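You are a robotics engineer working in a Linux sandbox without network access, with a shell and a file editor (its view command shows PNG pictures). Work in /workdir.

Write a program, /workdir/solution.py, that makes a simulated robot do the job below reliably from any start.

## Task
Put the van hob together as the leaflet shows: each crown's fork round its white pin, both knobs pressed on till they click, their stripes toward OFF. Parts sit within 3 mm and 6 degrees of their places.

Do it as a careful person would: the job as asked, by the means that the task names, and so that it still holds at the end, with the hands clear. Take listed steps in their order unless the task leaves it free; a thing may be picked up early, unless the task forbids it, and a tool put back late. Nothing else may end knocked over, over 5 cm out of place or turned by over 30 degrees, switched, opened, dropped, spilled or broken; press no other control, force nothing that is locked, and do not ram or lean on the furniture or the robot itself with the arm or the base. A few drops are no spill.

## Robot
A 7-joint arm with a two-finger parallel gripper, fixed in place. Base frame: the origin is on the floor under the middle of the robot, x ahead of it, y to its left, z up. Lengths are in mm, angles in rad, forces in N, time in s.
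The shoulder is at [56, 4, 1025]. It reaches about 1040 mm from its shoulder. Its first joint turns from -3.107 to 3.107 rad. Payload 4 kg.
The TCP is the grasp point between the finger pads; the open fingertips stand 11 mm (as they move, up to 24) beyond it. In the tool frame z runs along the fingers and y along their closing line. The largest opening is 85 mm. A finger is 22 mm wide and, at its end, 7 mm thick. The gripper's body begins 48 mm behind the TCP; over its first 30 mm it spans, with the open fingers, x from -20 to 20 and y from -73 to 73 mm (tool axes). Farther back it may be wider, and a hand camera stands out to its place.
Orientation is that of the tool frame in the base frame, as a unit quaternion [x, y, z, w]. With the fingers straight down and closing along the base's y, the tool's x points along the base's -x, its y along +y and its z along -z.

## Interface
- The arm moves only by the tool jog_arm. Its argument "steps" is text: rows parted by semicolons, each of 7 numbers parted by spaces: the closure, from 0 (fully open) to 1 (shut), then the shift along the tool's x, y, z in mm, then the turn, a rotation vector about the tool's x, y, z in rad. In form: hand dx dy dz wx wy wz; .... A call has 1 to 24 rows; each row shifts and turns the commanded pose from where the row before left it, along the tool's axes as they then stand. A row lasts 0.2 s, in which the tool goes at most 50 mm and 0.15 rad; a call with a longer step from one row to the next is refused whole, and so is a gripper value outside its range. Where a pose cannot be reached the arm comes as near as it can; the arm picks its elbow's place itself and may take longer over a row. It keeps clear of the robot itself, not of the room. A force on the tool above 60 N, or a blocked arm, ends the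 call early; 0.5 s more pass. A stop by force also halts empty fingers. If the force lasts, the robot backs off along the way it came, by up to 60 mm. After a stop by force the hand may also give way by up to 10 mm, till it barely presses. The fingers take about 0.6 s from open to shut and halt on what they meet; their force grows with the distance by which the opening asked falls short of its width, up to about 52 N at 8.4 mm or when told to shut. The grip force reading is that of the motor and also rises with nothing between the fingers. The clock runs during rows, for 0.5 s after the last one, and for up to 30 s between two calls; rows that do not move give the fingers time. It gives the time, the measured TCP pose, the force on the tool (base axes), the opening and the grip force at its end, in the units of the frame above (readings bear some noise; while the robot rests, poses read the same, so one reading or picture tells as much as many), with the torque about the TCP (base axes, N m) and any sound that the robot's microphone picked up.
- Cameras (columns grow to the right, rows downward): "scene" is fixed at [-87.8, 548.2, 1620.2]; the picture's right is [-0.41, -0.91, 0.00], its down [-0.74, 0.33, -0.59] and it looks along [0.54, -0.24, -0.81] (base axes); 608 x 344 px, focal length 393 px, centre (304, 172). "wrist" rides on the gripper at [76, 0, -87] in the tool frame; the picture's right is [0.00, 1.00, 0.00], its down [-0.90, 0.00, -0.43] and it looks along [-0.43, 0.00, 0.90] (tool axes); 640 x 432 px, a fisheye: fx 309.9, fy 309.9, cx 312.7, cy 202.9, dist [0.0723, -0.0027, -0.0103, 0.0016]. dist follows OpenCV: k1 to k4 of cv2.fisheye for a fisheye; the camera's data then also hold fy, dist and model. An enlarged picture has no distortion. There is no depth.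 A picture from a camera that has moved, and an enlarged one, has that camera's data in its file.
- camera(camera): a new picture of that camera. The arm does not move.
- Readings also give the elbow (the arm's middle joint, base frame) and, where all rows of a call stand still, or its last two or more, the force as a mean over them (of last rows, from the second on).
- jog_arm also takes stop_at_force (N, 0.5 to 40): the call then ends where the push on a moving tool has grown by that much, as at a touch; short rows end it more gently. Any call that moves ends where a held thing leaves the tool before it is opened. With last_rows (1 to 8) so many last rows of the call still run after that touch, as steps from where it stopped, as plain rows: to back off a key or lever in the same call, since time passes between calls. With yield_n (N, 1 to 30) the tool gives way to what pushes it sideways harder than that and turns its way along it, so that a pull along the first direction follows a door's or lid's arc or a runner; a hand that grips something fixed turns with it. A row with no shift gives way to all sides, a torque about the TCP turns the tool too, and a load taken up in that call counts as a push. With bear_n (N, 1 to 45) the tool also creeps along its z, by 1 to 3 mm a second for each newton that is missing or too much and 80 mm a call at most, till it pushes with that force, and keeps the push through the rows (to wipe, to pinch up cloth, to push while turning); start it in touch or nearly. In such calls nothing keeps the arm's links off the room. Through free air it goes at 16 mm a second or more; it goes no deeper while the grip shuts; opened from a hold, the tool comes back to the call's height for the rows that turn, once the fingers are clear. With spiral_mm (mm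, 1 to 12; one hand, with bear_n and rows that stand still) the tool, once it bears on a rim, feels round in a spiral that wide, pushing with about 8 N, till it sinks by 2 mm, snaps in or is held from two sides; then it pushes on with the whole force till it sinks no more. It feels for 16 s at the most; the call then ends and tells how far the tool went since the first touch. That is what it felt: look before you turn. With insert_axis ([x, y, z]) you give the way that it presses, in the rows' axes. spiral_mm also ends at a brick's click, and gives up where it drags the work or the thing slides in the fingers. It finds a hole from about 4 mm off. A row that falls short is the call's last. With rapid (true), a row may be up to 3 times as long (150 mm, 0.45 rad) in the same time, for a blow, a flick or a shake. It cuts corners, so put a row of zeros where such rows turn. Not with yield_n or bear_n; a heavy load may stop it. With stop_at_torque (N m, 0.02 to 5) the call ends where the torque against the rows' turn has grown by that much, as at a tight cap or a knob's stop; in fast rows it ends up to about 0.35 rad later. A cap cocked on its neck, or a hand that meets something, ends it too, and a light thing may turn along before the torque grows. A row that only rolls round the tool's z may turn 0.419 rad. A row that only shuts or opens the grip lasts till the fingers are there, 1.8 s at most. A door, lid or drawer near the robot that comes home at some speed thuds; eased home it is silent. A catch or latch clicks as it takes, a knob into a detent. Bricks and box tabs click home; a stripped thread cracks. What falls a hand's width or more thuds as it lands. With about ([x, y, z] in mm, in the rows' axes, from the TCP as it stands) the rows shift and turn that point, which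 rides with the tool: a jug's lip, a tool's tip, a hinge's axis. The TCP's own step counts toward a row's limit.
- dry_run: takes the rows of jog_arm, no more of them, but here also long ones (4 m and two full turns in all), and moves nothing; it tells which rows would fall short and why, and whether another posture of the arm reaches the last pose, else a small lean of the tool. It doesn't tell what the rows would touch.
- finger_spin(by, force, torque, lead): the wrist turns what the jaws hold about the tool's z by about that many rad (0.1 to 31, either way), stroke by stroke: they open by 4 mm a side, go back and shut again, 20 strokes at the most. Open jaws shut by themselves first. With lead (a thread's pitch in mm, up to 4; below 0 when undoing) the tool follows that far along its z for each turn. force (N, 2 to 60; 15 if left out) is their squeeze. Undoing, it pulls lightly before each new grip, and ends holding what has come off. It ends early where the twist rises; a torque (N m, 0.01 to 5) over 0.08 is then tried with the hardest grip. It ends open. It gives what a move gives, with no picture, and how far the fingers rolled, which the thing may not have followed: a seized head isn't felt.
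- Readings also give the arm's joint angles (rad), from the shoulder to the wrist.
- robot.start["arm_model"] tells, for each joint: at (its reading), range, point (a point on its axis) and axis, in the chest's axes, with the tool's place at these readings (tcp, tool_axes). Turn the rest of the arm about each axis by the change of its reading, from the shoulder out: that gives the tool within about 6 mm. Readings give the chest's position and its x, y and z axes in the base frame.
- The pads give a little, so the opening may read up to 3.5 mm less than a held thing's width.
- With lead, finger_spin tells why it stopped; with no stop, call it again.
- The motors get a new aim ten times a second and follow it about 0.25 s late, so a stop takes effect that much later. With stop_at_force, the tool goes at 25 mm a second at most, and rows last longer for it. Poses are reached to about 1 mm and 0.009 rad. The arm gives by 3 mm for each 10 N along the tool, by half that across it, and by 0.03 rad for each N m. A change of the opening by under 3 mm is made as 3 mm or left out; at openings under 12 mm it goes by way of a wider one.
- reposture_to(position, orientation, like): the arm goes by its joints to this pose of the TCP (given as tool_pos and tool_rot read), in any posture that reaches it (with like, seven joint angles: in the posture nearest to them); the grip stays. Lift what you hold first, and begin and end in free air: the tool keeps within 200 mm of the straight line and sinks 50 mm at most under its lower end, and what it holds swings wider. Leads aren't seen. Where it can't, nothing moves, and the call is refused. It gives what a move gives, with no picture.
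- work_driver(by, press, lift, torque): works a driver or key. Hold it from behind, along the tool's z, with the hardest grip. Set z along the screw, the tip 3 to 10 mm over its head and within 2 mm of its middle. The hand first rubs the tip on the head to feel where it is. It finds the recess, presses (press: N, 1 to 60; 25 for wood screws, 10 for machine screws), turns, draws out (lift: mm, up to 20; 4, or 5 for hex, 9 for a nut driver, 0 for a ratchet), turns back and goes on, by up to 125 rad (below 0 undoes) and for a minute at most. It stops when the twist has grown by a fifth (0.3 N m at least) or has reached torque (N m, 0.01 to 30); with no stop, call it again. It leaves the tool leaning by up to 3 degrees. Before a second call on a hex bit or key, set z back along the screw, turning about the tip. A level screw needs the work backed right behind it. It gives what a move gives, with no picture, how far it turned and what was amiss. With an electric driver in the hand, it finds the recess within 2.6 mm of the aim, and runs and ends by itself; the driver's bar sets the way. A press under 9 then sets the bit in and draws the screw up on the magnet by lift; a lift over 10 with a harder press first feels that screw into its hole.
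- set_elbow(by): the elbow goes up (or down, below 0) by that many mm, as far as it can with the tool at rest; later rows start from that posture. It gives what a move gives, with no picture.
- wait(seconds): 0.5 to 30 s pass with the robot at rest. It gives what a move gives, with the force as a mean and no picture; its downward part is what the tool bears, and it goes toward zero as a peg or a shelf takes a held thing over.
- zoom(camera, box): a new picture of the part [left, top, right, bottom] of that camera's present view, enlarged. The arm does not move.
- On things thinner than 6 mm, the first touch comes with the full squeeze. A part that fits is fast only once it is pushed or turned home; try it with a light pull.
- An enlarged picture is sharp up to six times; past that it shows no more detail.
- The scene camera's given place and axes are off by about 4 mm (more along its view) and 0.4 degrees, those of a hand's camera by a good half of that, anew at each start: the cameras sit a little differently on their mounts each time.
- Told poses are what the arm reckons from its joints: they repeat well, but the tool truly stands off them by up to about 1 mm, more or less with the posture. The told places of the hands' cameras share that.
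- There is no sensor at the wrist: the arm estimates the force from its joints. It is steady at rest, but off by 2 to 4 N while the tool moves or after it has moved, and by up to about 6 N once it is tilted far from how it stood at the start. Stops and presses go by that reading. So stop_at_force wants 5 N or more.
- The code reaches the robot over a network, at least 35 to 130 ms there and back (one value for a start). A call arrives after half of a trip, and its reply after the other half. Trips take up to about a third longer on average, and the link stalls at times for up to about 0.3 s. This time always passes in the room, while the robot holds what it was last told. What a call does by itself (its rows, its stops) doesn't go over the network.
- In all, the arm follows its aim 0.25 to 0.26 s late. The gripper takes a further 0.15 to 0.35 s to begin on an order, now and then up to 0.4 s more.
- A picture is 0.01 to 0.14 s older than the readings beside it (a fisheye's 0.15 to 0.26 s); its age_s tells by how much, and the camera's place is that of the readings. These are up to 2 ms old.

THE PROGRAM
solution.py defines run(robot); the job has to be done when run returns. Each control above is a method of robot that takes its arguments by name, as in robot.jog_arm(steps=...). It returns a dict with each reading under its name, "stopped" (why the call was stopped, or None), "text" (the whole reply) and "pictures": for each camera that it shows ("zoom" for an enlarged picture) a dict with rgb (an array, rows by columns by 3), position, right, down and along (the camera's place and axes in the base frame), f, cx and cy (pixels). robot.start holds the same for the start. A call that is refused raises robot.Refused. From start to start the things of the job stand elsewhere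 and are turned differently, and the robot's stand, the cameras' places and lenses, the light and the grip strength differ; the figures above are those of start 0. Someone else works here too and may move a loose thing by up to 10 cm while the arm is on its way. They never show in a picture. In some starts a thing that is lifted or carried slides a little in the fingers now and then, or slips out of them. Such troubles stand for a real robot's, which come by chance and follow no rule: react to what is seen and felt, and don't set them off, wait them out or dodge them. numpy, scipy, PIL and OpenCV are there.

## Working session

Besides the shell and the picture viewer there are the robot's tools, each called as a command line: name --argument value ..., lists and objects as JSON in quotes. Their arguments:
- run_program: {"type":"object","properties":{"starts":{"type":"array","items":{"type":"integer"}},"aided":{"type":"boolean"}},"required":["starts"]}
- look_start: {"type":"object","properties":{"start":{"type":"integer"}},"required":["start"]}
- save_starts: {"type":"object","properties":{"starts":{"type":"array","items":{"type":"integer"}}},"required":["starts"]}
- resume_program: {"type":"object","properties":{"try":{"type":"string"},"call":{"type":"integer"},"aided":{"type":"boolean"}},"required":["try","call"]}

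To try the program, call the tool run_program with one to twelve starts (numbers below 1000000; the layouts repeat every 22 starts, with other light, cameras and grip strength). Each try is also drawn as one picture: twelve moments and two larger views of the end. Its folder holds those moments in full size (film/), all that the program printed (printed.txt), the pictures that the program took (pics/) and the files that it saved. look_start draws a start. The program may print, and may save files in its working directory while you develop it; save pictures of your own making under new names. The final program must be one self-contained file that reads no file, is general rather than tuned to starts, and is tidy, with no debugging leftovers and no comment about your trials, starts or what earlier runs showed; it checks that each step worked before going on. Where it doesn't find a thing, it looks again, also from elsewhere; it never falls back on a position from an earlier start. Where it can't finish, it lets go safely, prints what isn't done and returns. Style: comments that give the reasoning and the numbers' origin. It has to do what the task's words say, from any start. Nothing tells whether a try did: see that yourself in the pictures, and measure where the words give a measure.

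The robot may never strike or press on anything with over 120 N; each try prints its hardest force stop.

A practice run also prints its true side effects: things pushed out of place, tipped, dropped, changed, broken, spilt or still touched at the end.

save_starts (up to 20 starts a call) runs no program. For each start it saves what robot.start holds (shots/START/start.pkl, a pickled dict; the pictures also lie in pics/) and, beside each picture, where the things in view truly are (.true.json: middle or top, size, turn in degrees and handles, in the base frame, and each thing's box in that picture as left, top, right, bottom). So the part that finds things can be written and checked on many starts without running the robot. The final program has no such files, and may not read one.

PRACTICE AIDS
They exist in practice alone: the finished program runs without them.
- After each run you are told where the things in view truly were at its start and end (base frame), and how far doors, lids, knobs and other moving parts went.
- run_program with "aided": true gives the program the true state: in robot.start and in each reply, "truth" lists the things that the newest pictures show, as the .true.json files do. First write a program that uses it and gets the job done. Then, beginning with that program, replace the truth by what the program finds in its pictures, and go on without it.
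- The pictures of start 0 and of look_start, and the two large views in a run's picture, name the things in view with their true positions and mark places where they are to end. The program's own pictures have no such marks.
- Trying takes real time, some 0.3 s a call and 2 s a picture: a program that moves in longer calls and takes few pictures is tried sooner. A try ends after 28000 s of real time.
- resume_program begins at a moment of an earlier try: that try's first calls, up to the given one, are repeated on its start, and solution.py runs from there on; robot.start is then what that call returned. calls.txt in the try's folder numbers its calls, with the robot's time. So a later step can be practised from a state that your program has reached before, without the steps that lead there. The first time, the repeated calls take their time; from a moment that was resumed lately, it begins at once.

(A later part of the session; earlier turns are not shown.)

```bash
cd /workdir && cat src/e_eye.py src/f_find.py src/g_bench.py
```

```text
class Eye:
    """The wrist camera. Whatever the fingers cover is marked as hidden in its pictures."""

    def __init__(self, arm):
        self.arm, self.mount = arm, np.eye(4)
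        self.lens = View(arm.robot.start['pictures']['wrist'], self.mount)
        self.on_tool = inv(arm.pose) @ self.lens.told

    def _view(self, picture):
        view = View(picture, self.mount)
        view.hide([carry(self.arm.pose, s) for s in hand_solids(self.arm.gap)])
        return view

    def wide(self):
        self.arm.rest()
        return self._view(self.arm.robot.camera(camera='wrist')['pictures']['wrist'])

    def zoom(self, point, radius):
        """An enlarged picture of what lies within `radius` of a point."""
        self.arm.rest()
        camera = self.arm.pose @ self.on_tool @ self.mount
        size = np.array(self.lens.hidden.shape[::-1])
        half = min(self.lens.f * np.arctan(radius / np.linalg.norm(point - camera[:3, 3])), size[1] / 2)
        middle = np.clip(self.lens.project(point, camera), half, size - half)
        box = [int(round(x)) for x in (*(middle - half), *(middle + half))]
        return self._view(self.arm.robot.zoom(camera='wrist', box=box)['pictures']['zoom'])

    def aim(self, point, distance, heading, tilt):
        """The tool pose that shows the point 10 degrees above the picture's middle, clear of the fingers."""
        T = hand_pose((0, 0, 0), heading, tilt)
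        return pose(point - carry(T @ self.on_tool @ turn('x', 10), (0, 0, distance))) @ T

    def calibrate(self, looks, hob):
        """Solves for the camera's true seat on its mount and for the hob's pose together, from
        (view, fit) pairs of the hob. Gives that pose."""
        def misses(d):
            out = [d[:3] / 3.0, d[3:6] / 0.4, d[9:11] / 0.15]   # the mount's stated error; a level hob
            for view, fit in looks:
                uv = view.project(carry(hob @ nudge(d[6:]), fit.points), view.told @ nudge(d[:6]))
                miss = ((uv - fit.pixels) * fit.normals).sum(1) / view.scale(hob[:3, 3])
                out.append(miss / 0.1 / np.sqrt(len(miss)))     # each view is good to about 0.1 mm
            return np.concatenate(out)
        d = least_squares(misses, np.zeros(12)).x
        self.mount = nudge(d[:6])
        return hob @ nudge(d[6:])


# -------------------------------------------------------------------------------------- finding

def peaks(score, spacing, count, floor):
    """Rows and columns of the highest local maxima."""
    rows, cols = np.nonzero((score == maximum_filter(score, spacing)) & (score > floor))
    order = np.argsort(-score[rows, cols])[:count]
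    return rows[order], cols[order]


def dark_spots(view):
    """Pixels of small round dark spots, where the brightness curves upward in every direction."""
    depth = 0
    for size in (2.0, 3.0, 4.5):
        soft = cv2.GaussianBlur(view.rgb.mean(-1), (0, 0), size)
        xx, xy, yy = (cv2.Sobel(soft, -1, *order) / 4 for order in ((2, 0), (1, 1), (0, 2)))
        depth = np.maximum(depth, size ** 2 * ((xx + yy) / 2 - np.hypot((xx - yy) / 2, xy)))
    rows, cols = peaks(depth * (view.hidden == 0), 7, 120, 2.0)
    return np.c_[cols, rows]


def find_hob(view):
    """The hob's pose from the pattern of its grommets, or None. On a level plane 1 mm under the
    camera the pattern only appears scaled and turned, and its scale tells the height."""
    eye = view.camera[:3, 3]
    spots = (view.on_plane(dark_spots(view), eye[2] - 1) - eye)[:, :2] @ (1, 1j)
    if len(spots) < len(GROMMETS):
        return None
    pattern = GROMMETS[:, :2] @ (1, 1j)
    first, second = (spots[k] for k in np.triu_indices(len(spots), 1))
    middle = np.tile((first + second) / 2, 2)
    # Any two spots may be the ends of one of the pattern's two long diagonals.
    factor = np.concatenate([(first - second) / (2 * corner) for corner in pattern[:2]])
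    drop = 1 / np.abs(factor)
    where = middle[:, None] + factor[:, None] * pattern
    miss = cKDTree(np.c_[spots.real, spots.imag]).query(np.stack([where.real, where.imag], -1))[0]
    miss = np.minimum(miss * drop[:, None], 8).mean(1) + 8 * ((drop < 120) | (drop > 700))
    for k in np.argsort(miss)[:5]:
        place = eye + drop[k] * np.array([middle[k].real, middle[k].imag, -1])
        # The grommets look the same from the back; the brass washers mark the front.
        ways = [flat(*place, np.degrees(np.angle(factor[k])) + half) for half in (0, 180)]
        brass = [brassiness(view, T) for T in ways]
        if miss[k] < 2.5 and max(brass) > 25 + min(brass):
            return ways[np.argmax(brass)]
    return None


def brassiness(view, hob):
    """How much redder than blue the less yellow of the two washers is than the steel round it."""
    def tint(r, x, y):
        uv = view.project(carry(hob, circle(r, 0, x, y)))
        return np.mean(view.read(view.rgb, uv) @ (1, 0, -1))
    return min(tint(5, x, y) - tint(20, x, y) for x, y, _ in SPINDLES)


def ring_sightings(view, kind, floor, span):
    """(score, place) where a part of this kind seems to stand on the plane `floor` (a pose), within
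    span = (x, y) of its origin. The picture is laid onto the level of the part's round edges, and
    the score tells how well its edges there run along such rings."""
    pitch = 2.0
    xs, ys = np.meshgrid(*(np.arange(-s, s, pitch) for s in span))
    uv = view.project(carry(floor, np.dstack([xs, ys, np.full(xs.shape, kind.rings[0][1])])))
    plan = np.log(view.read(view.slopes(1.0)[2], uv) + 20)
    slope = (cv2.Sobel(plan, -1, 1, 0) + 1j * cv2.Sobel(plan, -1, 0, 1)) / 8
    # A single ring is a black disc, brighter outside. For the others an edge may go either way,
    # which doubling its angle takes care of. Slopes under 0.04 are the wood's grain.
    order = len(kind.rings)
    edges = (slope * (np.abs(slope) if order == 1 else slope)).mean(-1)
    edges /= maximum_filter(np.square(np.abs(slope)).mean(-1), 5) + 0.04 ** 2
    edges *= cv2.erode(view.clear(uv).astype(np.uint8), np.ones((3, 3)))
    steps = pitch * np.arange(-(kind.radius // 2) - 3, kind.radius // 2 + 4)
    z = steps + 1j * steps[:, None]
    weight = sum(np.exp(-0.5 * ((np.abs(z) - r) / 1.2) ** 2) / r for r, _ in kind.rings)
    rings = weight / weight.sum() * np.exp(1j * order * np.angle(z))
    score = cv2.filter2D(edges.real, -1, rings.real) + cv2.filter2D(edges.imag, -1, rings.imag)
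    score *= 1.4 if kind is SUPPORT else 1.0    # its own bars and legs break up its thin hoop
    return [(score[r, c], carry(floor, (xs[r, c], ys[r, c], 0))) for r, c in zip(*peaks(score, 15, 5, 0.3))]


def turned(view, kind, fit, spread, known):
    """The fit with its turn settled, and the score of that turn. If the turn is `known` already,
    the picture has to speak clearly for another one."""
    if not kind.period or fit.match == 0:
        return fit, 1.0
    score, T = best_turn(view, kind.shape, fit.pose, *((35, 0.004) if known else (kind.period // 2, 0)))
    return Fit(view, kind.shape, T, (*spread[:5], 0.3), reach=0.6), score


def fallen_sightings(view, kind, floor, middle):
    """Where, within 150 mm of a point, a part of this kind may lie whichever way up; the likeliest
    place first. `floor` drops points onto what is under them. Much slower than ring_sightings."""
    steps, tiles = np.arange(-28, 29, 4), np.arange(-120, 121, 60)
    grid = np.array(list(itertools.product(steps, steps, [0])))
    attitudes, found = kind.attitudes((0, *kind.leans), 45), []
    for tile in itertools.product(tiles, tiles, [0]):
        centre = floor(middle + tile)
        shifts = np.array([pose(d) for d in floor(centre + grid) - centre])
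        score, T = max((best_shift(view, kind.shape, kind.resting(A, centre), shifts, 4) for A in attitudes),
                       key=lambda s: s[0])
        found.append((score, floor(kind.middle(T))))
    places = []
    for score, place in sorted(found, key=lambda s: -s[0]):
        if score > 0.25 and all(np.linalg.norm(place - p) > 12 for p in places):
            places.append(place)
    return places


def rest_fit(view, kind, place):
    """The pose of a part of this kind that lies within 12 mm of a place, or None if there is none."""
    def best(guesses, spread, refine):
        fit, score = turned(view, kind, locate(view, kind.shape, guesses, 12, spread, refine=refine), spread, False)
        return fit.match * (score > 0.3), fit.pose

    match, T = best([flat(*place, a) for a in range(0, kind.period or 1, 30)], kind.spread(3, 1.5, 0.3), 3)
    if match < 0.8:
        # It may have tipped over, lean on something or lie on top of it. So free a fit has to be
        # clearly the better one.
        guesses = [kind.resting(A, place) for A in kind.attitudes((0, 22, *kind.leans), 30)]
        guesses += [lifted(kind.resting(A, place), up) for A in kind.attitudes((0, 180), 30) for up in (12, 24)]
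        other, loose = best(guesses, kind.spread(6, 8, 12), 12)
        hover = carry(loose, kind.points)[:, 2].min() - place[2]
        if other > max(match + 0.1, 0.6) and -9 < hover < 45:
            return lifted(loose, -hover) if abs(hover) < 2.5 else loose
    return T if match > 0.55 else None


class Bench:
    """What is known of the table: its top, the hob, the parts lying about and those already in place."""

    # A grid of 5 mm on the table, in the hob's frame.
    PLAN = np.dstack(np.meshgrid(np.arange(-700, 700, 5), np.arange(-450, 400, 5), -HOB_HEIGHT))

    def __init__(self, hob):
        self.hob = hob
        self.sightings = []     # (score, kind, place) on the table
        self.placed = []        # (kind, seat) in the hob's frame
        self.warmth = np.zeros(self.PLAN.shape[:2])
        self.wood = np.zeros(self.PLAN.shape[:2])

    @property
    def table(self):
        return self.hob[2, 3] - HOB_HEIGHT

    @property
    def highest(self):
        """The top of the tallest thing on the table; the white pins stand 20 mm over the hob."""
        return self.hob[2, 3] + max([20] + [seat[2, 3] + kind.height for kind, seat in self.placed])

    def floor(self, points, margin=0):
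        """These points dropped onto the hob's plate, taken `margin` wider, or onto the table."""
        p, low, high = carry(inv(self.hob), points), HOB_BOX.min(0), HOB_BOX.max(0)
        over = ((p > low - margin) & (p < high + margin))[..., :2].all(-1, keepdims=True)
        return np.concatenate([points[..., :2], self.hob[2, 3] + np.where(over, high[2], low[2])], -1)

    def map_wood(self, view):
        """Adds to the map of the bare table top. The wood is redder than it is blue by 0.12 more
        than floor, steel and paper are, whatever the camera's colour cast."""
        uv = view.project(carry(self.hob, self.PLAN))
        red, _, blue = np.moveaxis(view.read(view.slopes(1.0)[2], uv), -1, 0)
        self.warmth = np.maximum(self.warmth, (red - blue) / (red + blue + 20) * view.clear(uv))
        around = (np.abs(self.PLAN[..., :2] + (0, 75)) < (300, 150)).all(-1)    # the hob covers half of this
        wood = self.warmth > np.percentile(self.warmth[around], 80) - 0.09
        wood = distance_transform_edt(distance_transform_edt(~wood) < 8) >= 8   # gaps the size of parts close
        self.wood = 5 * (distance_transform_edt(wood) - distance_transform_edt(~wood))

    def inland(self, points):
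        """How far these points lie inside the bare table top; below 0 outside it."""
        cells = (carry(inv(self.hob), points) - self.PLAN[0, 0]) / 5
        return map_coordinates(self.wood, np.atleast_2d(cells).T[[1, 0]], order=1, mode='nearest')

    def plausible(self, place):
        """Whether there is table or hob at this place for a part to lie on."""
        return self.inland(place)[0] > -25 or self.floor(place, 25)[2] > self.table + 20

    def scan(self, view, middle, span):
        """Notes what this picture shows on the table within `span` of a point."""
        self.map_wood(view)
        hidden = view.hidden.copy()
        view.hide([carry(self.hob, HOB_BOX)], 0)
        floor = flat(*middle[:2], self.table, yaw_of(self.hob))
        self.sightings += [(score, kind, place) for kind in KINDS
                           for score, place in ring_sightings(view, kind, floor, (span, span)) if self.plausible(place)]
        view.hidden = hidden

    def forget(self, middle, radius, view=None):
        """Drops the sightings round a point; with a view, only those that it shows whole."""
        def gone(kind, place):
            return np.linalg.norm((place - middle)[:2]) < radius and (
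                view is None or view.clear(view.project(place + circle(kind.radius, 10))).mean() > 0.8)
        self.sightings = [s for s in self.sightings if not gone(*s[1:])]

    def things(self, least=0.0):
        """The sightings that score more than `least` and that no better one overlaps."""
        kept = []
        for score, kind, place in sorted(self.sightings, key=lambda s: -s[0]):
            if score > least and all(np.linalg.norm(place - p) > 0.75 * (kind.radius + k.radius) for _, k, p in kept):
                kept.append((score, kind, place))
        return kept

    def likeliest(self, kind, ruled_out, near=None):
        """Where to look for a part of this kind, or None. A sighting that nothing contests comes
        first; of two good ones, that which is nearer to `near`."""
        for sightings in self.things(), self.sightings:
            own = [(score - (0 if near is None else min(np.linalg.norm(place - near) / 1000, 0.2)), place)
                   for score, k, place in sightings
                   if k is kind and all(np.linalg.norm(place - p) > 15 for p in ruled_out)]
            if own:
                return max(own, key=lambda s: s[0])[1]
        return None

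    def taken(self, kind, place):
        """Whether a look-alike of this kind, already in its seat, stands at that place."""
        return any(k.shape.sign == kind.shape.sign and abs(k.radius - kind.radius) < 12
                   and np.linalg.norm((carry(self.hob, seat[:3, 3]) - place)[:2]) < 15 for k, seat in self.placed)

    def obstacles(self, kind=None, part=None):
        """Upright cylinders (x, y, radius, top) in the hob's frame, but for the part at the pose
        `part` and what that stands in."""
        loose = [(k, carry(inv(self.hob), p)) for _, k, p in self.things(0.42)]
        seated = [(k, seat[:3, 3]) for k, seat in self.placed]
        found = np.array(FIXTURES + [(*p[:2], k.radius, p[2] + k.height) for k, p in seated + loose])
        if kind is None:
            return found
        own = [9] * len(FIXTURES) + [20] * len(seated) + [0.6 * (kind.radius + k.radius) for k, _ in loose]
        return found[np.linalg.norm(found[:, :2] - carry(inv(self.hob), kind.middle(part))[:2], axis=1) > own]

    def room(self, points, obstacles):
        """The least distance from these points to an obstacle, the hob or the leaflet."""
        p = carry(inv(self.hob), points)
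        x, y, z = p.T[:, :, None]
        to_parts = np.maximum(np.hypot(x - obstacles[:, 0], y - obstacles[:, 1]) - obstacles[:, 2],
                              z - obstacles[:, 3])
        to_hob = np.maximum(HOB_BOX.min(0) - p, p - HOB_BOX.max(0)).max(1)
        # Beside the leaflet the wood shows, or the table ends.
        to_leaflet = np.max([self.before_leaflet(p), p[:, 2] + HOB_HEIGHT - 280, self.inland(points), p[:, 0] - 360], 0)
        return min(to_parts.min(), to_hob.min(), to_leaflet.min())

    @staticmethod
    def before_leaflet(p):
        """How far points in the hob's frame surely lie in front of the leaflet. That is 265 mm tall,
        leans back, and may stand with its foot against the back of the hob."""
        return 90 + 0.45 * (p[:, 2] + HOB_HEIGHT) - p[:, 1]

    def headroom(self, points, obstacles, margin):
        """How far these points can sink before one is level with something within `margin` of it."""
        x, y, z = carry(inv(self.hob), points).T[:, :, None]
        near = np.hypot(x - obstacles[:, 0], y - obstacles[:, 1]) < obstacles[:, 2] + margin
        return min(np.where(near, z - obstacles[:, 3], np.inf).min(), (points - self.floor(points, margin))[:, 2].min())

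    def free_spots(self, kind, part):
        """Up to four roomy places to set a part down, beside or before the hob and not far from it."""
        plan, room = self.PLAN, np.minimum(self.wood, 90)
        for x, y, radius, _ in self.obstacles(kind, part):
            room = np.minimum(room, np.hypot(plan[..., 0] - x, plan[..., 1] - y) - radius)
        room[(np.abs(plan[..., 0]) > 380) | (plan[..., 1] > 0)] = 0
        spots = carry(self.hob, plan)
        worth = (room + 50 - np.linalg.norm(spots - part[:3, 3], axis=-1) / 20) * (room > kind.radius + 15)
        return list(spots[peaks(worth, 25, 4, 0)])

    def route(self, straight, points):
        """The way to carry a part, in place of a straight row of tool poses: 12 mm over whatever is
        under it, in front of the leaflet, and bowed round things rather than over them. From so low a
        part that slips cannot turn over or bounce off the table. `points` outline hand and part."""
        def forward(T):
            p = carry(inv(self.hob) @ T, points)
            p[:, 2] -= p[:, 2].min() + HOB_HEIGHT
            return pose(self.hob[:3, 1] * min(self.before_leaflet(p).min() - 10, 0)) @ T

        def bridge(A, B):
            return list(np.linspace(A, B, int(np.linalg.norm(B - A) / 8) + 2))

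        start, goal, obstacles, routes = straight[0], straight[-1], self.obstacles(), []
        sideways = np.outer(np.sin(np.linspace(0, np.pi, len(straight))), np.cross((0, 0, 1), (goal - start)[:3, 3]))
        for bow in 0, 0.1, -0.1, 0.2, -0.2:
            route = [forward(pose(bow * shift) @ T) for shift, T in zip(sideways, straight)]
            route = np.array(bridge(start, route[0])[:-1] + route[1:-1] + bridge(route[-1], goal)[1:])
            least = np.array([T[2, 3] + 12 - self.headroom(carry(T, points), obstacles, 10) for T in route])
            least[[0, -1]] = np.maximum(least[[0, -1]], (start[2, 3], goal[2, 3]))
            rows = np.arange(len(route))
            route[:, 2, 3] = (least - 12 * np.abs(rows - rows[:, None])).max(1)     # it climbs in good time
            over = route[:, :3, 3]
            fall = (over - self.floor(over))[:, 2] + [0 if self.plausible(p) else 700 for p in over]
            routes.append((fall.mean() + 20 * abs(bow), list(route)))
        return min(routes, key=lambda r: r[0])[1]


# ------------------------------------------------------------------------------------- planning

@functools.lru_cache
def hand_points(*gaps):
    """Points all over the gripper at these openings, the camera's housing and the wrist (tool frame)."""
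    solids = [s for gap in gaps for s in hand_solids(gap)]
    solids += [block((30, 105), (-45, 45), (-135, -70)), block((-48, 48), (-48, 48), (-300, -140))]
    return np.unique(np.vstack([(s[:, None] + s).reshape(-1, 3) / 2 for s in solids]).round(1), axis=0)


def easiest(arm, bench, grip, in_part, parts, obstacles, shunned=()):
    """The cost and the pose of that one of the part's poses at which the tool, standing at `in_part`,
    has it easiest. Tool poses near those in `shunned`, which were tried in vain, cost extra."""
    options = [(np.inf, None)]
    for part in parts:
        tool = part @ in_part
        points = carry(tool, hand_points(grip.width, grip.opening))
        cost = arm.strain(tool) if points[:, 2].min() > bench.table + 0.5 else np.inf
        if cost < np.inf:
            room = bench.room(points, obstacles)
            cost += np.inf if room < 1 else max(0, 10 - room) / 3
            cost += sum(2 for S in shunned if np.linalg.norm(offset(S, tool)) < 20)
            options.append((cost + abs(wrap(yaw_of(tool) - arm.bearing(tool[:3, 3]))) / 300, part))
    return min(options, key=lambda o: o[0])


def way_to_seat(arm, bench, kind, part, seat, shunned):
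    """The easiest grip that serves at the part's pose and at its seat, with these two poses, each
    turned to the likeness that suits the grip best. None if there is no such grip."""
    by_part, by_seat = bench.obstacles(kind, part), bench.obstacles(kind, seat)
    least, way = np.inf, None
    for grip in kind.grips:
        if grip.cost < least:
            here, start = easiest(arm, bench, grip, grip.take, part @ kind.turns, by_part, shunned)
            there, end = easiest(arm, bench, grip, grip.hold, seat @ kind.turns, by_seat)
            if grip.cost + here + there < least:
                least, way = grip.cost + here + there, (grip, start, end)
    return way


def way_to_table(arm, bench, kind, part, shunned):
    """Likewise, to stand the part upright on a free spot. The hand can swing through only some 115
    degrees over a table, so an overturned part is left on its edge, leaning the right way: its
    weight brings it down from up to 80 degrees."""
    obstacles, spots = bench.obstacles(kind, part), bench.free_spots(kind, part)
    takes = [(grip, *easiest(arm, bench, grip, grip.take, part @ kind.turns, obstacles, shunned))
             for grip in kind.rim_grips()]
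    options = []
    for (grip, here, start), lean in itertools.product([t for t in takes if t[1] < np.inf], range(-70, 71, 10)):
        end = kind.resting(nudge(np.r_[0, 0, 0, lean * grip.hold[:3, 1]]), np.zeros(3))
        if (end @ grip.hold)[2, 2] < 0:
            # The part's height counts too, so that it is not propped up on its fork.
            options.append((grip.cost + here + abs(lean) / 10 + kind.middle(end)[2] / 3, grip, start, end))
    least, way = np.inf, None
    for cost, grip, start, end in sorted(options, key=lambda o: o[0]):
        if cost < least:
            ends = [flat(*spot, side) @ end for spot in spots for side in range(0, 360, 30)]
            there, end = easiest(arm, bench, grip, grip.hold, ends, obstacles, shunned)
            if cost + there < least:
                least, way = cost + there, (grip, start, end)
    if way is None:
        raise Trouble('no grip reaches the %s' % kind.name)
    return way
```

```bash
cd /workdir && cat src/h_job.py; for f in build.sh mbuild.sh shim.py mess.py collect.py resume.py env.py show.py; do echo "#### $f"; cat dev/$f; done
```

```text
# ------------------------------------------------------------------------------------------ job

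class Job:
    def __init__(self, robot):
        self.arm = Arm(robot)
        self.eye = Eye(self.arm)
        self.bench = None
        self.last = None        # where the part that is being fitted was last known to be
        self.held = None        # its pose in the tool's frame, while it is in the fingers
        self.origin = None      # the pose that it was taken from
        self.width = 0.0        # the opening that was read when it was gripped

    # Moving

    def travel(self, goal):
        """Up, across and down, with the empty fingers, 25 mm long, 20 mm over everything."""
        arm, level = self.arm, self.bench.highest + 45
        for T in lifted(arm.pose, max(0, level - arm.pose[2, 3])), lifted(goal, max(0, level - goal[2, 3])), goal:
            if np.linalg.norm(offset(arm.pose, T)) > 3:
                arm.move(T)

    def convey(self, kind, goal):
        """Carries the held part there, low and gently."""
        arm = self.arm
        points = np.vstack([hand_points(round(arm.gap)), carry(self.held, kind.points)])
        route = [arm.within_reach(T) for T in self.bench.route([arm.pose] + arm.path(goal, 8), points)]
        stopped = arm.line(route[0], step=10) or arm.follow(route[1:], stop_at_force=15)
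        if stopped:
            raise Trouble('the arm stopped: ' + stopped)
        arm.move(goal)

    def look_at(self, point, distance, aside=0, tilt=20):
        """Takes the camera to about that distance from a point, as the arm can best manage it.
        Tells whether it got there."""
        arm, bench = self.arm, self.bench
        points, obstacles = hand_points(85), bench.obstacles()
        options = [(arm.strain(T) + abs(swing) / 40 + abs(lean - tilt) / 20, T)
                   for swing in range(-60, 61, 15) for lean in range(-10, 61, 5)
                   for T in [self.eye.aim(point, distance, yaw_of(bench.hob) + 90 + aside + swing, lean)]]
        goal = next((T for cost, T in sorted(options, key=lambda o: o[0])
                     if cost < np.inf and bench.room(carry(T, points), obstacles) > 25), None)
        for _ in range(0 if goal is None else 2):
            try:
                self.travel(goal)
                return True
            except Trouble:
                arm.unwind(arm.bearing(point))
        return False

    # Finding

    def learn_hob(self):
        """Finds the hob and measures it from four sides, which also shows how the camera really sits."""
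        arm, eye = self.arm, self.eye
        ahead = arm.bearing(arm.pose[:3, 3])
        for aside in (0, 30, -30, 60, -60, 15, -15, 100, -100):
            arm.unwind(ahead + aside)
            hob = find_hob(eye.wide())
            if hob is None:
                continue
            self.bench, looks = Bench(hob), []
            for x, distance, side, tilt in (0, 330, 0, 20), (-90, 180, 70, 0), (0, 280, 0, 40), (90, 180, -70, 0):
                point = carry(hob, (x, 0, 0))
                if self.look_at(point, distance, side, tilt):
                    view = eye.zoom(point, 95 if x else 175)
                    fit = locate(view, HOB, [hob], 12, (5, 5, 8, 0.5, 0.5, 1))
                    looks += [(view, fit)] if fit.match > 0.6 else []
            if len(looks) >= 3:
                self.bench.hob = eye.calibrate(looks, hob)
                return
        raise Trouble('the hob is nowhere to be seen')

    def survey(self, rows):
        """Looks over the table round the hob from a row of places, or from several."""
        bench = self.bench
        bench.sightings = []
        for (y, distance), x in itertools.product(rows, (345, 115, -115, -345)):
            point = carry(bench.hob, (x, y, -HOB_HEIGHT))
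            if self.look_at(point, distance, tilt=30):
                bench.scan(self.eye.wide(), point, 270)

    def refresh(self, place):
        """Looks afresh at the table round a place, for things may have been moved. Gives the view."""
        view = self.eye.wide()
        self.bench.forget(place, 160, view)
        self.bench.scan(view, place, 220)
        return view

    def confirm(self, kind, place):
        """The pose of a loose part of this kind at that place, from close by, or None."""
        part = rest_fit(self.eye.zoom(place + (0, 0, kind.height / 2), kind.radius + 25), kind, place)
        return None if part is None or self.bench.taken(kind, kind.middle(part)) else part

    def follow_up(self, kind):
        """Goes after the likeliest sightings of a kind."""
        bench, ruled_out = self.bench, []
        for _ in range(4):
            place = bench.likeliest(kind, ruled_out)
            if place is None:
                break
            if not self.look_at(place, 250 + kind.radius):
                ruled_out.append(place)
                continue
            self.refresh(place)
            now = bench.likeliest(kind, ruled_out, place)
            if now is not None and np.linalg.norm(now - place) < 40:
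                part = self.confirm(kind, now)
                if part is not None:
                    return part
                ruled_out.append(now)
        return None

    def comb(self, kind, middle, aside):
        """Searches round a point for a part that may have fallen, on the table or on the hob."""
        bench = self.bench
        middle = bench.floor(middle)
        others = [p for _, k, p in bench.things(0.42) if np.linalg.norm(p - middle) > k.radius]
        if not self.look_at(middle, 300 + kind.radius, aside):
            return None
        places = [p for p in fallen_sightings(self.refresh(middle), kind, bench.floor, middle)
                  if bench.plausible(p) and not bench.taken(kind, p)]
        # What was lying there before is tried last.
        for place in sorted(places[:5], key=lambda p: any(np.linalg.norm(p - q) < 20 for q in others)):
            part = self.confirm(kind, place) if self.look_at(place, 220 + kind.radius, aside) else None
            if part is not None:
                return part
        return None

    def searches(self, kind, aside):
        """What ever wider searches for a part come up with."""
        if self.last is not None:
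            yield self.comb(kind, self.last, aside)
        yield self.follow_up(kind)
        for rows in [(-60, 430)], [(-200, 360), (60, 360)]:
            self.survey(rows)
            yield self.follow_up(kind)
        for y, x in itertools.product((-170, 20), (0, -200, 200, -400, 400)):
            yield self.comb(kind, carry(self.bench.hob, (x, y, 0)), aside)

    def find(self, kind, aside):
        for part in self.searches(kind, aside):
            if part is not None:
                self.last = kind.middle(part)
                return part
        raise Trouble('no %s is to be seen' % kind.name)

    def close_up(self, kind, T):
        return self.eye.zoom(kind.middle(T), kind.radius + 15)

    # Taking

    def take(self, kind, part, grip):
        """Grips the part and lifts it off."""
        arm = self.arm
        self.travel(lifted(part @ grip.take, 45))
        arm.open_to(grip.opening)
        lean = 0.3 if lean_of(part) < 1.5 else 1.5
        fit = Fit(self.close_up(kind, part), kind.shape, part, (3, 3, 1.5, lean, lean, 0.3), reach=3)
        if fit.match < 0.45:
            raise Trouble('the %s is not where it was' % kind.name)
        part = fit.pose
        arm.line(lifted(part @ grip.take, 25), step=20, stop_at_force=8)
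        arm.rest()
        arm.line(part @ grip.take, step=5, stop_at_force=8)
        arm.rest()
        if np.linalg.norm(offset(part @ grip.take, arm.pose)[:3]) > 3:
            raise Trouble('the fingers met something on the way down to the %s' % kind.name)
        # 6 mm short of the width gives some 35 N. Fingers told to shut would go on closing behind
        # a round part that slips, and shoot it away like a pip.
        arm.open_to(grip.width - 6 if grip.width > 20 else 0)
        arm.rest()
        if abs(arm.gap - grip.width) > 3.5:
            raise Trouble('the fingers closed to %.1f mm, which is not the %s' % (arm.gap, kind.name))
        self.held, self.origin, self.width = inv(grip.hold), part, arm.gap
        self.bench.forget(kind.middle(part), kind.radius)
        arm.move(lifted(arm.pose, 14))
        self.see_held(kind)

    @property
    def holding(self):
        return self.held is not None and abs(self.arm.gap - self.width) < 2.5

    def see_held(self, kind):
        """Measures how the part lies in the fingers; it may have slid in them."""
        arm = self.arm
        view = self.close_up(kind, arm.pose @ self.held)
        if not self.holding:
            raise Trouble('the %s has left the fingers' % kind.name)
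        spread = kind.spread(3, 3, 3)
        fit = Fit(view, kind.shape, arm.pose @ self.held, spread, reach=3)
        if fit.match < 0.75:
            swings = [arm.pose @ turn('y', a) @ self.held for a in range(-30, 31, 5)]
            slid = locate(view, kind.shape, swings, 12, spread, arm.pose[:3, [0, 2]].T)
            fit = slid if slid.match > fit.match + 0.05 else fit
        fit = turned(view, kind, fit, spread, known=True)[0]
        if fit.match < 0.4:
            raise Trouble('it cannot be seen how the %s lies in the fingers' % kind.name)
        self.held = inv(arm.pose) @ fit.pose
        return fit

    # Placing

    def see_seat(self, kind, seat):
        """The seat's pose as the camera sees it from here, so that its errors are the same for the
        part and the seat."""
        hob = self.bench.hob
        view = self.eye.zoom(carry(hob, (seat[0, 3], 0, 0)), 100)
        view.hide(kind.shape.at(self.arm.pose @ self.held))
        for k, T in self.bench.placed:
            view.hide(k.shape.at(hob @ T))
        # With no grommet in sight, the fit stays as the hob was measured at first.
        return Fit(view, HOB, hob, (1.5, 1.5, 1, 0.2, 0.2, 0.3), reach=3).pose @ seat

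    def lower(self, kind, seat):
        """Lowers the held part by feel. Gives how far above its seat it came to rest."""
        arm = self.arm
        goal = seat @ inv(self.held)
        arm.line(lifted(goal, kind.entry + 4), step=5, stop_at_force=8)
        # The seat's chamfer may stop a first, light try; the arm yields sideways to a second.
        for force in 8, 12:
            arm.rest()
            arm.line(lifted(goal, -4), step=1.5, stop_at_force=force)
            arm.rest()
            height = arm.pose[2, 3] - goal[2, 3]
            if height < 1.5:
                break
        return height

    def press(self, clicks, idle):
        """Pushes the knob on, some 6 N harder each time, until it is heard to click."""
        arm = self.arm
        for _ in range(14):
            if arm.clicks > clicks or arm.push - idle > 50:
                break
            arm.line(lifted(arm.pose, -2), step=1)
        arm.line(lifted(arm.pose, max(0.3 * (arm.push - idle - 5), 0)), step=3)    # the arm gives 0.3 mm/N
        return arm.clicks > clicks

    def let_go(self):
        if self.held is not None:
            self.last = (self.arm.pose @ self.held)[:3, 3]
        self.arm.open_to(max(self.arm.gap + 12, 20))
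        self.held = None
        self.arm.line(lifted(self.arm.pose, 50), step=25)

    def put(self, kind, seat):
        """Brings the held part into its seat, given in the hob's frame, and lets go."""
        arm = self.arm
        self.convey(kind, lifted(self.bench.hob @ seat @ inv(self.held), 28))
        for _ in range(3):
            self.see_held(kind)
            seen = self.see_seat(kind, seat)
            clicks, idle = arm.clicks, arm.push
            height = self.lower(kind, seen)
            if height < 2.5 and (kind is not KNOB or self.press(clicks, idle)):
                return self.let_go()
            arm.line(lifted(seen @ inv(self.held), 28), step=10)
        raise Trouble('the %s does not go into its seat' % kind.name)

    def set_down(self, kind, part):
        """Lowers the held part till it touches at that pose, and lets go."""
        self.convey(kind, lifted(part @ inv(self.held), 14))
        self.arm.line(lifted(self.arm.pose, -19), step=3, stop_at_force=6)
        self.let_go()

    def sits(self, kind, seat):
        """Whether the part is seen in its seat."""
        view, spread = self.close_up(kind, seat), kind.spread(3, 3, 3)
        fit = turned(view, kind, Fit(view, kind.shape, seat, spread, reach=3), spread, known=True)[0]
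        return fit.match > 0.4 and kind.agrees(fit.pose, seat)

    def back_off(self, kind):
        """Frees the hand after trouble. A part that is still held goes back where it came from."""
        for _ in range(2):
            if self.holding:
                try:
                    self.arm.line(lifted(self.arm.pose, 15), step=10)
                    return self.set_down(kind, self.origin)
                except Trouble as trouble:
                    print('Putting the %s back: %s.' % (kind.name, trouble))
        if self.holding:
            self.arm.line(lifted(self.arm.pose, -150), stop_at_force=6)
        self.let_go()

    def fit_part(self, kind, seat):
        """One step of the leaflet, tried afresh after any trouble."""
        arm, bench = self.arm, self.bench
        self.last, shunned, clicks = None, [], arm.clicks
        for attempt in range(10):
            arm.unwind(arm.bearing(bench.hob[:3, 3]))
            arm.open_to(85)
            part = self.find(kind, (0, 0, 40, -40)[attempt % 4])
            if kind.agrees(part, bench.hob @ seat) and (kind is not KNOB or arm.clicks > clicks):
                return
            try:
                way = way_to_seat(arm, bench, kind, part, bench.hob @ seat, shunned)
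                grip, start, end = way or way_to_table(arm, bench, kind, part, shunned)
                shunned.append(start @ grip.take)
                self.take(kind, start, grip)
                if way is None:
                    self.set_down(kind, end)
                    continue
                self.put(kind, inv(bench.hob) @ end)
                if self.sits(kind, end):
                    return
                raise Trouble('the %s is not seen to sit right' % kind.name)
            except Trouble as trouble:
                print('Trying again: %s.' % trouble)
                self.back_off(kind)
        raise Trouble('the %s could not be fitted' % kind.name)


def run(robot):
    job = Job(robot)
    left = list(STEPS)
    try:
        job.learn_hob()
        while left:
            _, kind, seat = left[0]
            job.fit_part(kind, seat)
            job.bench.placed.append((kind, seat))
            left.pop(0)
    except Trouble as trouble:
        print('Stopped: %s.' % trouble)
    job.arm.unwind(job.arm.bearing(job.arm.pose[:3, 3]))
    print('Not done: ' + ', '.join(name for name, _, _ in left) + '.' if left else 'The hob is together.')
#### build.sh
#!/bin/sh
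cd /workdir; cat src/*.py dev/shim.py > solution.py; python3 -m py_compile solution.py
#### mbuild.sh
#!/bin/sh
cd /workdir; (cat src/*.py dev/shim.py; echo "SEED=$1; MODES=$2"; cat dev/mess.py) > solution.py; python3 -m py_compile solution.py
#### shim.py


# ======== DEV SHIM
import pickle as _pk, time as _tm, sys as _sys
np.set_printoptions(suppress=True, precision=2, linewidth=200)
_LOG = []
_old_view = Eye._view
def _view(self, picture):
    v = _old_view(self, picture)
    f = _sys._getframe(2)
    _LOG.append(dict(tag=f.f_code.co_name, up=f.f_back.f_code.co_name, T=self.arm.pose, gap=self.arm.gap, mount=self.mount, t=self.arm.reply['time_s'],
                     pic={k: x for k, x in picture.items() if k != 'rgb'}, truth=self.arm.reply.get('truth'), kind=getattr(f.f_locals.get('kind'), 'name', None)))
    v.index = len(_LOG) - 1
    _pk.dump(_LOG, open('log.pkl', 'wb'))
    return v
Eye._view = _view
_F = open('dev.txt', 'w', buffering=1)
def _p(*a): print(*a, file=_F)
_J = {}
def _t(): return '%6.1f' % _J['job'].arm.reply['time_s'] if 'job' in _J else ''
_old_call = Arm.call
def _call(self, control, **kw):
    try: st = _old_call(self, control, **kw)
    except Exception as e:
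        _p(_t(), 'EXC', control, repr(e)[:300]); raise
    r = self.reply
    extra = [l for l in r['text'].split('\n') if l and not l.startswith(('time_s','tool_','force','mean force','moment','finger_','joint','elbow','chest'))]
    if (st or extra or control == 'set_elbow'): _p(_t(), '   call', control, (st or '').split(';')[0].replace('the force on the tool changed by as much as was asked', 'touch'), '|', ' / '.join(x for x in extra if not x.startswith('stopped'))[:200], 'F', r['force'], 'gap', r['finger_gap'], 'at', r['tool_pos'])
    return st
Arm.call = _call
def _wrap(cls, name, show):
    old = getattr(cls, name) if cls else globals()[name]
    def f(*a, **k):
        try: r = old(*a, **k)
        except Trouble as e:
            _p(_t(), 'TROUBLE in', name, e); raise
        s = show(r, *a, **k)
        if s is not None: _p(_t(), name, s)
        return r
    if cls: setattr(cls, name, f)
    else: globals()[name] = f
def _ps(T): return '(%.1f %.1f %.1f y%.1f l%.1f)' % (*T[:3, 3], yaw_of(T), lean_of(T))
_fits = []
_old_fit = Fit.__init__
def _fit(self, view, shape, T, *a, **k):
    _old_fit(self, view, shape, T, *a, **k); self.start = T; self.view_index = getattr(view, 'index', -1); _fits.append(self); del _fits[:-12]
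    if self.view_index >= 0: _LOG[self.view_index].setdefault('fits', []).append((next((k.name for k in KINDS if k.shape is shape), 'hob'), T, self.pose, self.match))
Fit.__init__ = _fit
def _fs(f): return 'v%d m%.2f n%d d%s' % (f.view_index, f.match, len(f.points), offset(f.start, f.pose))
_old_init = Job.__init__
def _init(self, robot): _old_init(self, robot); _J['job'] = self
Job.__init__ = _init
_wrap(Job, 'learn_hob', lambda r, s: '%s mount %s' % (_ps(s.bench.hob), offset(np.eye(4), s.eye.mount)))
_wrap(Job, 'survey', lambda r, s, rows: ' '.join('%s:%.2f(%d,%d)' % (k.name, sc, *p[:2]) for sc, k, p in s.bench.things()))
_wrap(None, 'rest_fit', lambda r, v, k, p: '%s v%d at (%d,%d,%d) %s -> %s' % (k.name, v.index, *p, _J.pop('tl', ''), None if r is None else _ps(r)))
_wrap(None, 'fallen_sightings', lambda r, v, k, f, m: 'v%d round %s: %s cpu %.0f' % (v.index, m.round(), ' '.join('(%d,%d)' % tuple(p[:2]) for p in r[:7]), _tm.process_time()))
_wrap(Job, 'look_at', lambda r, s, p, *a, **k: None if r else 'FAILED %s' % p)
_wrap(Job, 'convey', lambda r, s, *a: 'at %s' % s.arm.pose[:3, 3])
_wrap(Job, 'set_down', lambda r, s, k, p: _ps(p))
_wrap(None, 'turned', lambda r, v, k, f, *a, **kw: _J.update(ts=r[1], td=offset(f.pose, r[0].pose)[5], tl=(_J.get('tl', '') if _sys._getframe(2).f_code.co_name == 'fit' else '') + ('[m%.2f t%.2f l%.0f]' % (r[0].match, r[1], lean_of(r[0].pose)) if _sys._getframe(2).f_code.co_name == 'fit' else '')))
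_wrap(None, 'way_to_table', lambda r, a, b, k, *x: 'cost %.1f take tilt %.0f cam %.2f end %s tilt %.0f cpu %.0f' % (r[0].cost, 180 - lean_of(r[1] @ r[0].take), (r[1] @ r[0].take)[2, 0], _ps(r[2]), 180 - lean_of(r[2] @ r[0].hold), _tm.process_time()))
_wrap(None, 'way_to_seat', lambda r, a, b, k, *x: 'None' if r is None else 'heading %.0f tilt %.0f twist %.0f width %.0f j7 %.1f' % (yaw_of(r[0].hold), np.degrees(np.arcsin(r[0].hold[2, 0])), np.linalg.norm(offset(r[0].take, r[0].hold)[3:]), r[0].width, a.joints(r[1] @ r[0].take)[6]))
_wrap(Job, 'take', lambda r, s, k, p, g: 'm%.2f d%s gap %.1f grip %.0f' % (_LOG[-2]['fits'][0][3], offset(*_LOG[-2]['fits'][0][1:3]), s.arm.gap, s.arm.reply['finger_force']))
_old_see = Job.see_held
def _see(self, kind):
    h = self.held; n = len(_LOG); f = _old_see(self, kind); _p(_t(), 'see_held v%d m%.2f n%d' % (f.view_index, f.match, len(f.points)), 'moved', offset(h, self.held), 'turn %.2f %.1f' % (_J['ts'], _J['td']), 'fits', len(_LOG[-1].get('fits', []))); return f
Job.see_held = _see
_wrap(Job, 'see_seat', lambda r, s, k, seat: _fs(_fits[-1]))
_wrap(Job, 'lower', lambda r, s, k, seat: 'height %.1f at %s F %s' % (r, offset(seat, s.arm.pose @ s.held), s.arm.reply['force']))
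_wrap(Job, 'press', lambda r, s, *a: '%s F %s' % (r, s.arm.reply['force']))
_wrap(Job, 'sits', lambda r, s, k, seat: '%s v%d m%.2f turn %.2f %s' % (r, _fits[-1].view_index, _fits[-1].match, _J['ts'], offset(seat, _fits[-1].pose)))
_wrap(Job, 'fit_part', lambda r, s, k, seat: '=== done %s cpu %.0f' % (k.name, _tm.process_time()))
_wrap(Job, 'back_off', lambda r, s, *a: 'done at %s' % s.arm.pose[:3, 3])
_print = print
def print(*a, **k):
    if 'file' not in k: _print(_t(), 'PRINT', *a, file=_F)
    _print(*a, **k)
_old_run = run
def run(robot):
    try: _old_run(robot)
    finally: _pk.dump(_LOG, open('log.pkl', 'wb'))
#### mess.py

# ======== DEV MESS: puts parts into awkward poses on purpose, to exercise the recovery
_M = {}
_src = open('/workdir/src/g_bench.py').read()
_src = _src[_src.index('def way_to_table'):].replace('def way_to_table', 'def _way_to_flip').replace('range(-70, 71, 10)', "(_M['lean'], -_M['lean'])")
exec(_src)
_real_convey = Job.convey
def _convey(self, kind, goal):
    mode, rng, arm = _M.get('mode'), _M['rng'], self.arm
    if _sys._getframe(1).f_code.co_name != 'put' or mode in (None, 'flip'): return _real_convey(self, kind, goal)
    _M['mode'] = None
    if mode == 'seat':
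        a, r = rng.uniform(0, 7), rng.uniform(4, 30)
        _real_convey(self, kind, pose((r * np.cos(a), r * np.sin(a), 0)) @ goal)
    else:
        route = []; keep = arm.follow
        def grab(path, **o):
            if 'stop_at_force' in o: route.extend(path); raise KeyError
            return keep(path, **o)
        arm.follow = grab
        try: _real_convey(self, kind, goal)
        except KeyError: pass
        del arm.follow
        n = int(len(route) * rng.uniform(0.15, 0.95)) + 1
        arm.follow(route[:n])
        if mode == 'high':
            arm.line(lifted(arm.pose, 45)); arm.line(arm.pose @ turn('y', rng.uniform(-30, 30)) @ turn('x', rng.uniform(-25, 25)))
    _p(_t(), '#### MESS', mode, kind.name, 'dropped at', (arm.pose @ self.held)[:3, 3])
    arm.open_to(arm.gap + 14)
    raise Trouble('mess')
Job.convey = _convey
_real_way = way_to_seat
def way_to_seat(arm, bench, kind, part, seat, shunned):
    return None if _M.get('mode') == 'flip' else _real_way(arm, bench, kind, part, seat, shunned)
_real_table = way_to_table
def way_to_table(arm, bench, kind, part, shunned):
    if _M.get('mode') == 'flip':
        _M['mode'] = None; _M['lean'] = _M['rng'].choice([90, 110] if kind is KNOB else [90, 110, 110] if kind.period else [110])
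        _p(_t(), '#### MESS flip', kind.name, _M['lean'])
        return _way_to_flip(arm, bench, kind, part, shunned)
    return _real_table(arm, bench, kind, part, shunned)
_real_fit_part = Job.fit_part
def _fit_part(self, kind, seat):
    if 'rng' not in _M: _M['rng'] = np.random.default_rng(int(self.arm.robot.start['pictures']['wrist']['rgb'].sum()) + SEED)
    _M['mode'] = _M['rng'].choice([m for m in MODES if m != 'flip' or kind is not SUPPORT] or [None])
    try: return _real_fit_part(self, kind, seat)
    except Trouble as e:
        _p(_t(), '#### GAVE UP', kind.name, e); raise
Job.fit_part = _fit_part
#### collect.py

# ======== DEV COLLECT: drops parts and only takes pictures of them
_TRUE = {'large burner crown':LARGE_CROWN,'small burner crown':SMALL_CROWN,'large burner lid':LARGE_LID,'small burner lid':SMALL_LID,'hob knob':KNOB,'pan support':SUPPORT}
def run(robot):
    job = Job(robot); arm, eye = job.arm, job.eye
    rng = _M['rng'] = np.random.default_rng(int(robot.start['pictures']['wrist']['rgb'].sum()) + SEED)
    job.learn_hob(); bench = job.bench; job.survey([(-60, 430)]); cases = []; down = set()
    for n, (name, kind, seat) in enumerate(STEPS):
        mode = rng.choice([m for m in MODES if m != 'flip' or kind is not SUPPORT])
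        if n < 4 and rng.random() < 0.4 and (n - 2) not in down: mode = None
        if n in (4, 5) and rng.random() < 0.4 and not down: mode = None
        _M['mode'] = mode; job.last = None
        try:
            arm.unwind(arm.bearing(bench.hob[:3, 3])); arm.open_to(85)
            part = job.follow_up(kind)
            if part is None: continue
            way = way_to_seat(arm, bench, kind, part, bench.hob @ seat, [])
            grip, start, end = way or way_to_table(arm, bench, kind, part, [])
            job.take(kind, start, grip)
            if way is None: job.set_down(kind, end)
            else:
                job.put(kind, inv(bench.hob) @ end); bench.placed.append((kind, seat)); continue
        except Trouble as e:
            had = job.held is not None
            job.back_off(kind)
            if not had: down.add(n); continue
        down.add(n); last = job.last
        arm.unwind(arm.bearing(bench.hob[:3, 3])); arm.open_to(85)
        for aside in 0, rng.choice([40, -40]):
            if not job.look_at(bench.floor(last), 300 + kind.radius, aside): continue
            wide = eye.wide().index; arm.rest()
            ts = [t for t in arm.reply['truth'] if _TRUE.get(t['name']) is kind]
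            if not ts: continue
            t = min(ts, key=lambda t: np.linalg.norm(np.array(t['centre'][:2]) - last[:2]))
            place = bench.floor(np.array(t['centre'], float) + np.r_[rng.uniform(-6, 6, 2), 0])
            if not job.look_at(place, 220 + kind.radius, aside): continue
            z = eye.zoom(place + (0, 0, kind.height / 2), kind.radius + 25).index
            cases.append(dict(kind=kind.name, mode=mode, last=last, wide=wide, zoom=z, place=place, truth=t, hob=bench.hob, shoulder=arm.shoulder, placed=[(k.name, s) for k, s in bench.placed]))
            _pk.dump(cases, open('cases.pkl', 'wb'))
    _pk.dump(_LOG, open('log.pkl', 'wb'))
#### resume.py

# ======== DEV RESUME
def restore(robot, run, start, placed):
    class F:
        def __init__(s): s.start = _pk.load(open('/workdir/shots/%d/start.pkl' % start, 'rb'))
    job = Job(F()); job.arm.robot = robot; job.arm.reply = robot.start
    line = next(l for l in open('/workdir/runs/%s/dev.txt' % run) if 'learn_hob' in l)
    n = [float(x) for x in re.findall(r'-?\d+\.?\d*', line.split('learn_hob')[1])]
    job.bench = Bench(flat(*n[:4])); job.eye.mount = nudge(np.array(n[5:11]))
    job.bench.placed = [(k, s) for _, k, s in STEPS[:placed]]
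    job.arm.closure = 1 - job.arm.gap / 85
    return job
#### env.py
import pickle, json, glob, sys, os
from PIL import Image
for f in sorted(glob.glob('/workdir/src/*.py'))+['/workdir/dev/dbg.py']: exec(compile(open(f).read(), f, 'exec'))
def load(run,n):
    f=glob.glob(f'runs/{run}/pics/{n:03d}_*.png')[-1]; d=json.load(open(f[:-4]+'.json')); d['rgb']=np.array(Image.open(f).convert('RGB')); return d
def views(run):
    """Views of a logged run, in order."""
    L = pickle.load(open(f'/workdir/runs/{run}/log.pkl','rb'))
    fs = sorted(f for f in glob.glob(f'/workdir/runs/{run}/pics/*.png') if not os.path.basename(f).startswith('000_'))
    assert len(fs) >= len(L), (len(fs), len(L))
    for f, l in zip(fs, L): l['file'] = f
    return L
def mk(l, mount=None):
    d = dict(l['pic']); d['rgb'] = np.array(Image.open(l['file']).convert('RGB'))
    v = View(d, l['mount'] if mount is None else mount); v.hide([carry(l['T'], s) for s in hand_solids(l['gap'])]); return v
NAMES={'large burner crown':LARGE_CROWN,'small burner crown':SMALL_CROWN,'large burner lid':LARGE_LID,'small burner lid':SMALL_LID,'hob knob':KNOB,'pan support':SUPPORT}
def true_pose(t):
    k=NAMES[t['name']]; x,y,_=t['centre']; z=t['foot_top_z'][0]
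    if 'crown' in t['name']: return flat(x,y,z,t['yaw']-90)@pose((-5.5,0,0))
    return flat(x,y,z,t['yaw']+(90 if k is KNOB else 45))
class Fake:
    def __init__(s,i): s.start=pickle.load(open(f'/workdir/shots/{i}/start.pkl','rb'))
#### show.py
exec(open('/workdir/dev/env.py').read())
# usage: show.py size cols run:idx,idx run:idx
size=int(sys.argv[1]); cols=int(sys.argv[2]); ims=[]
SH={k.name:k.shape for k in KINDS}; SH['hob']=HOB
for a in sys.argv[3:]:
    run,idx=a.split(':'); L=views(run)
    for i in idx.split(','):
        raw=i.endswith('r'); i=int(i.rstrip('r')); l=L[i]; v=mk(l); items=[]; txt=''
        if l.get('fits') and not raw:
            n,T0,T,m=max(l['fits'][-4:],key=lambda f:f[3]); f=Fit(v,SH[n],T,(.01,)*6,reach=0.1); items=[f]; txt='%s %.2f'%(n,m)
        ims.append(label(overlay(v,items,not raw),'%s v%d %s %s'%(run[4:],i,l['up'],txt)))
sheet(ims,'/workdir/pics/m.png',cols,size)
```

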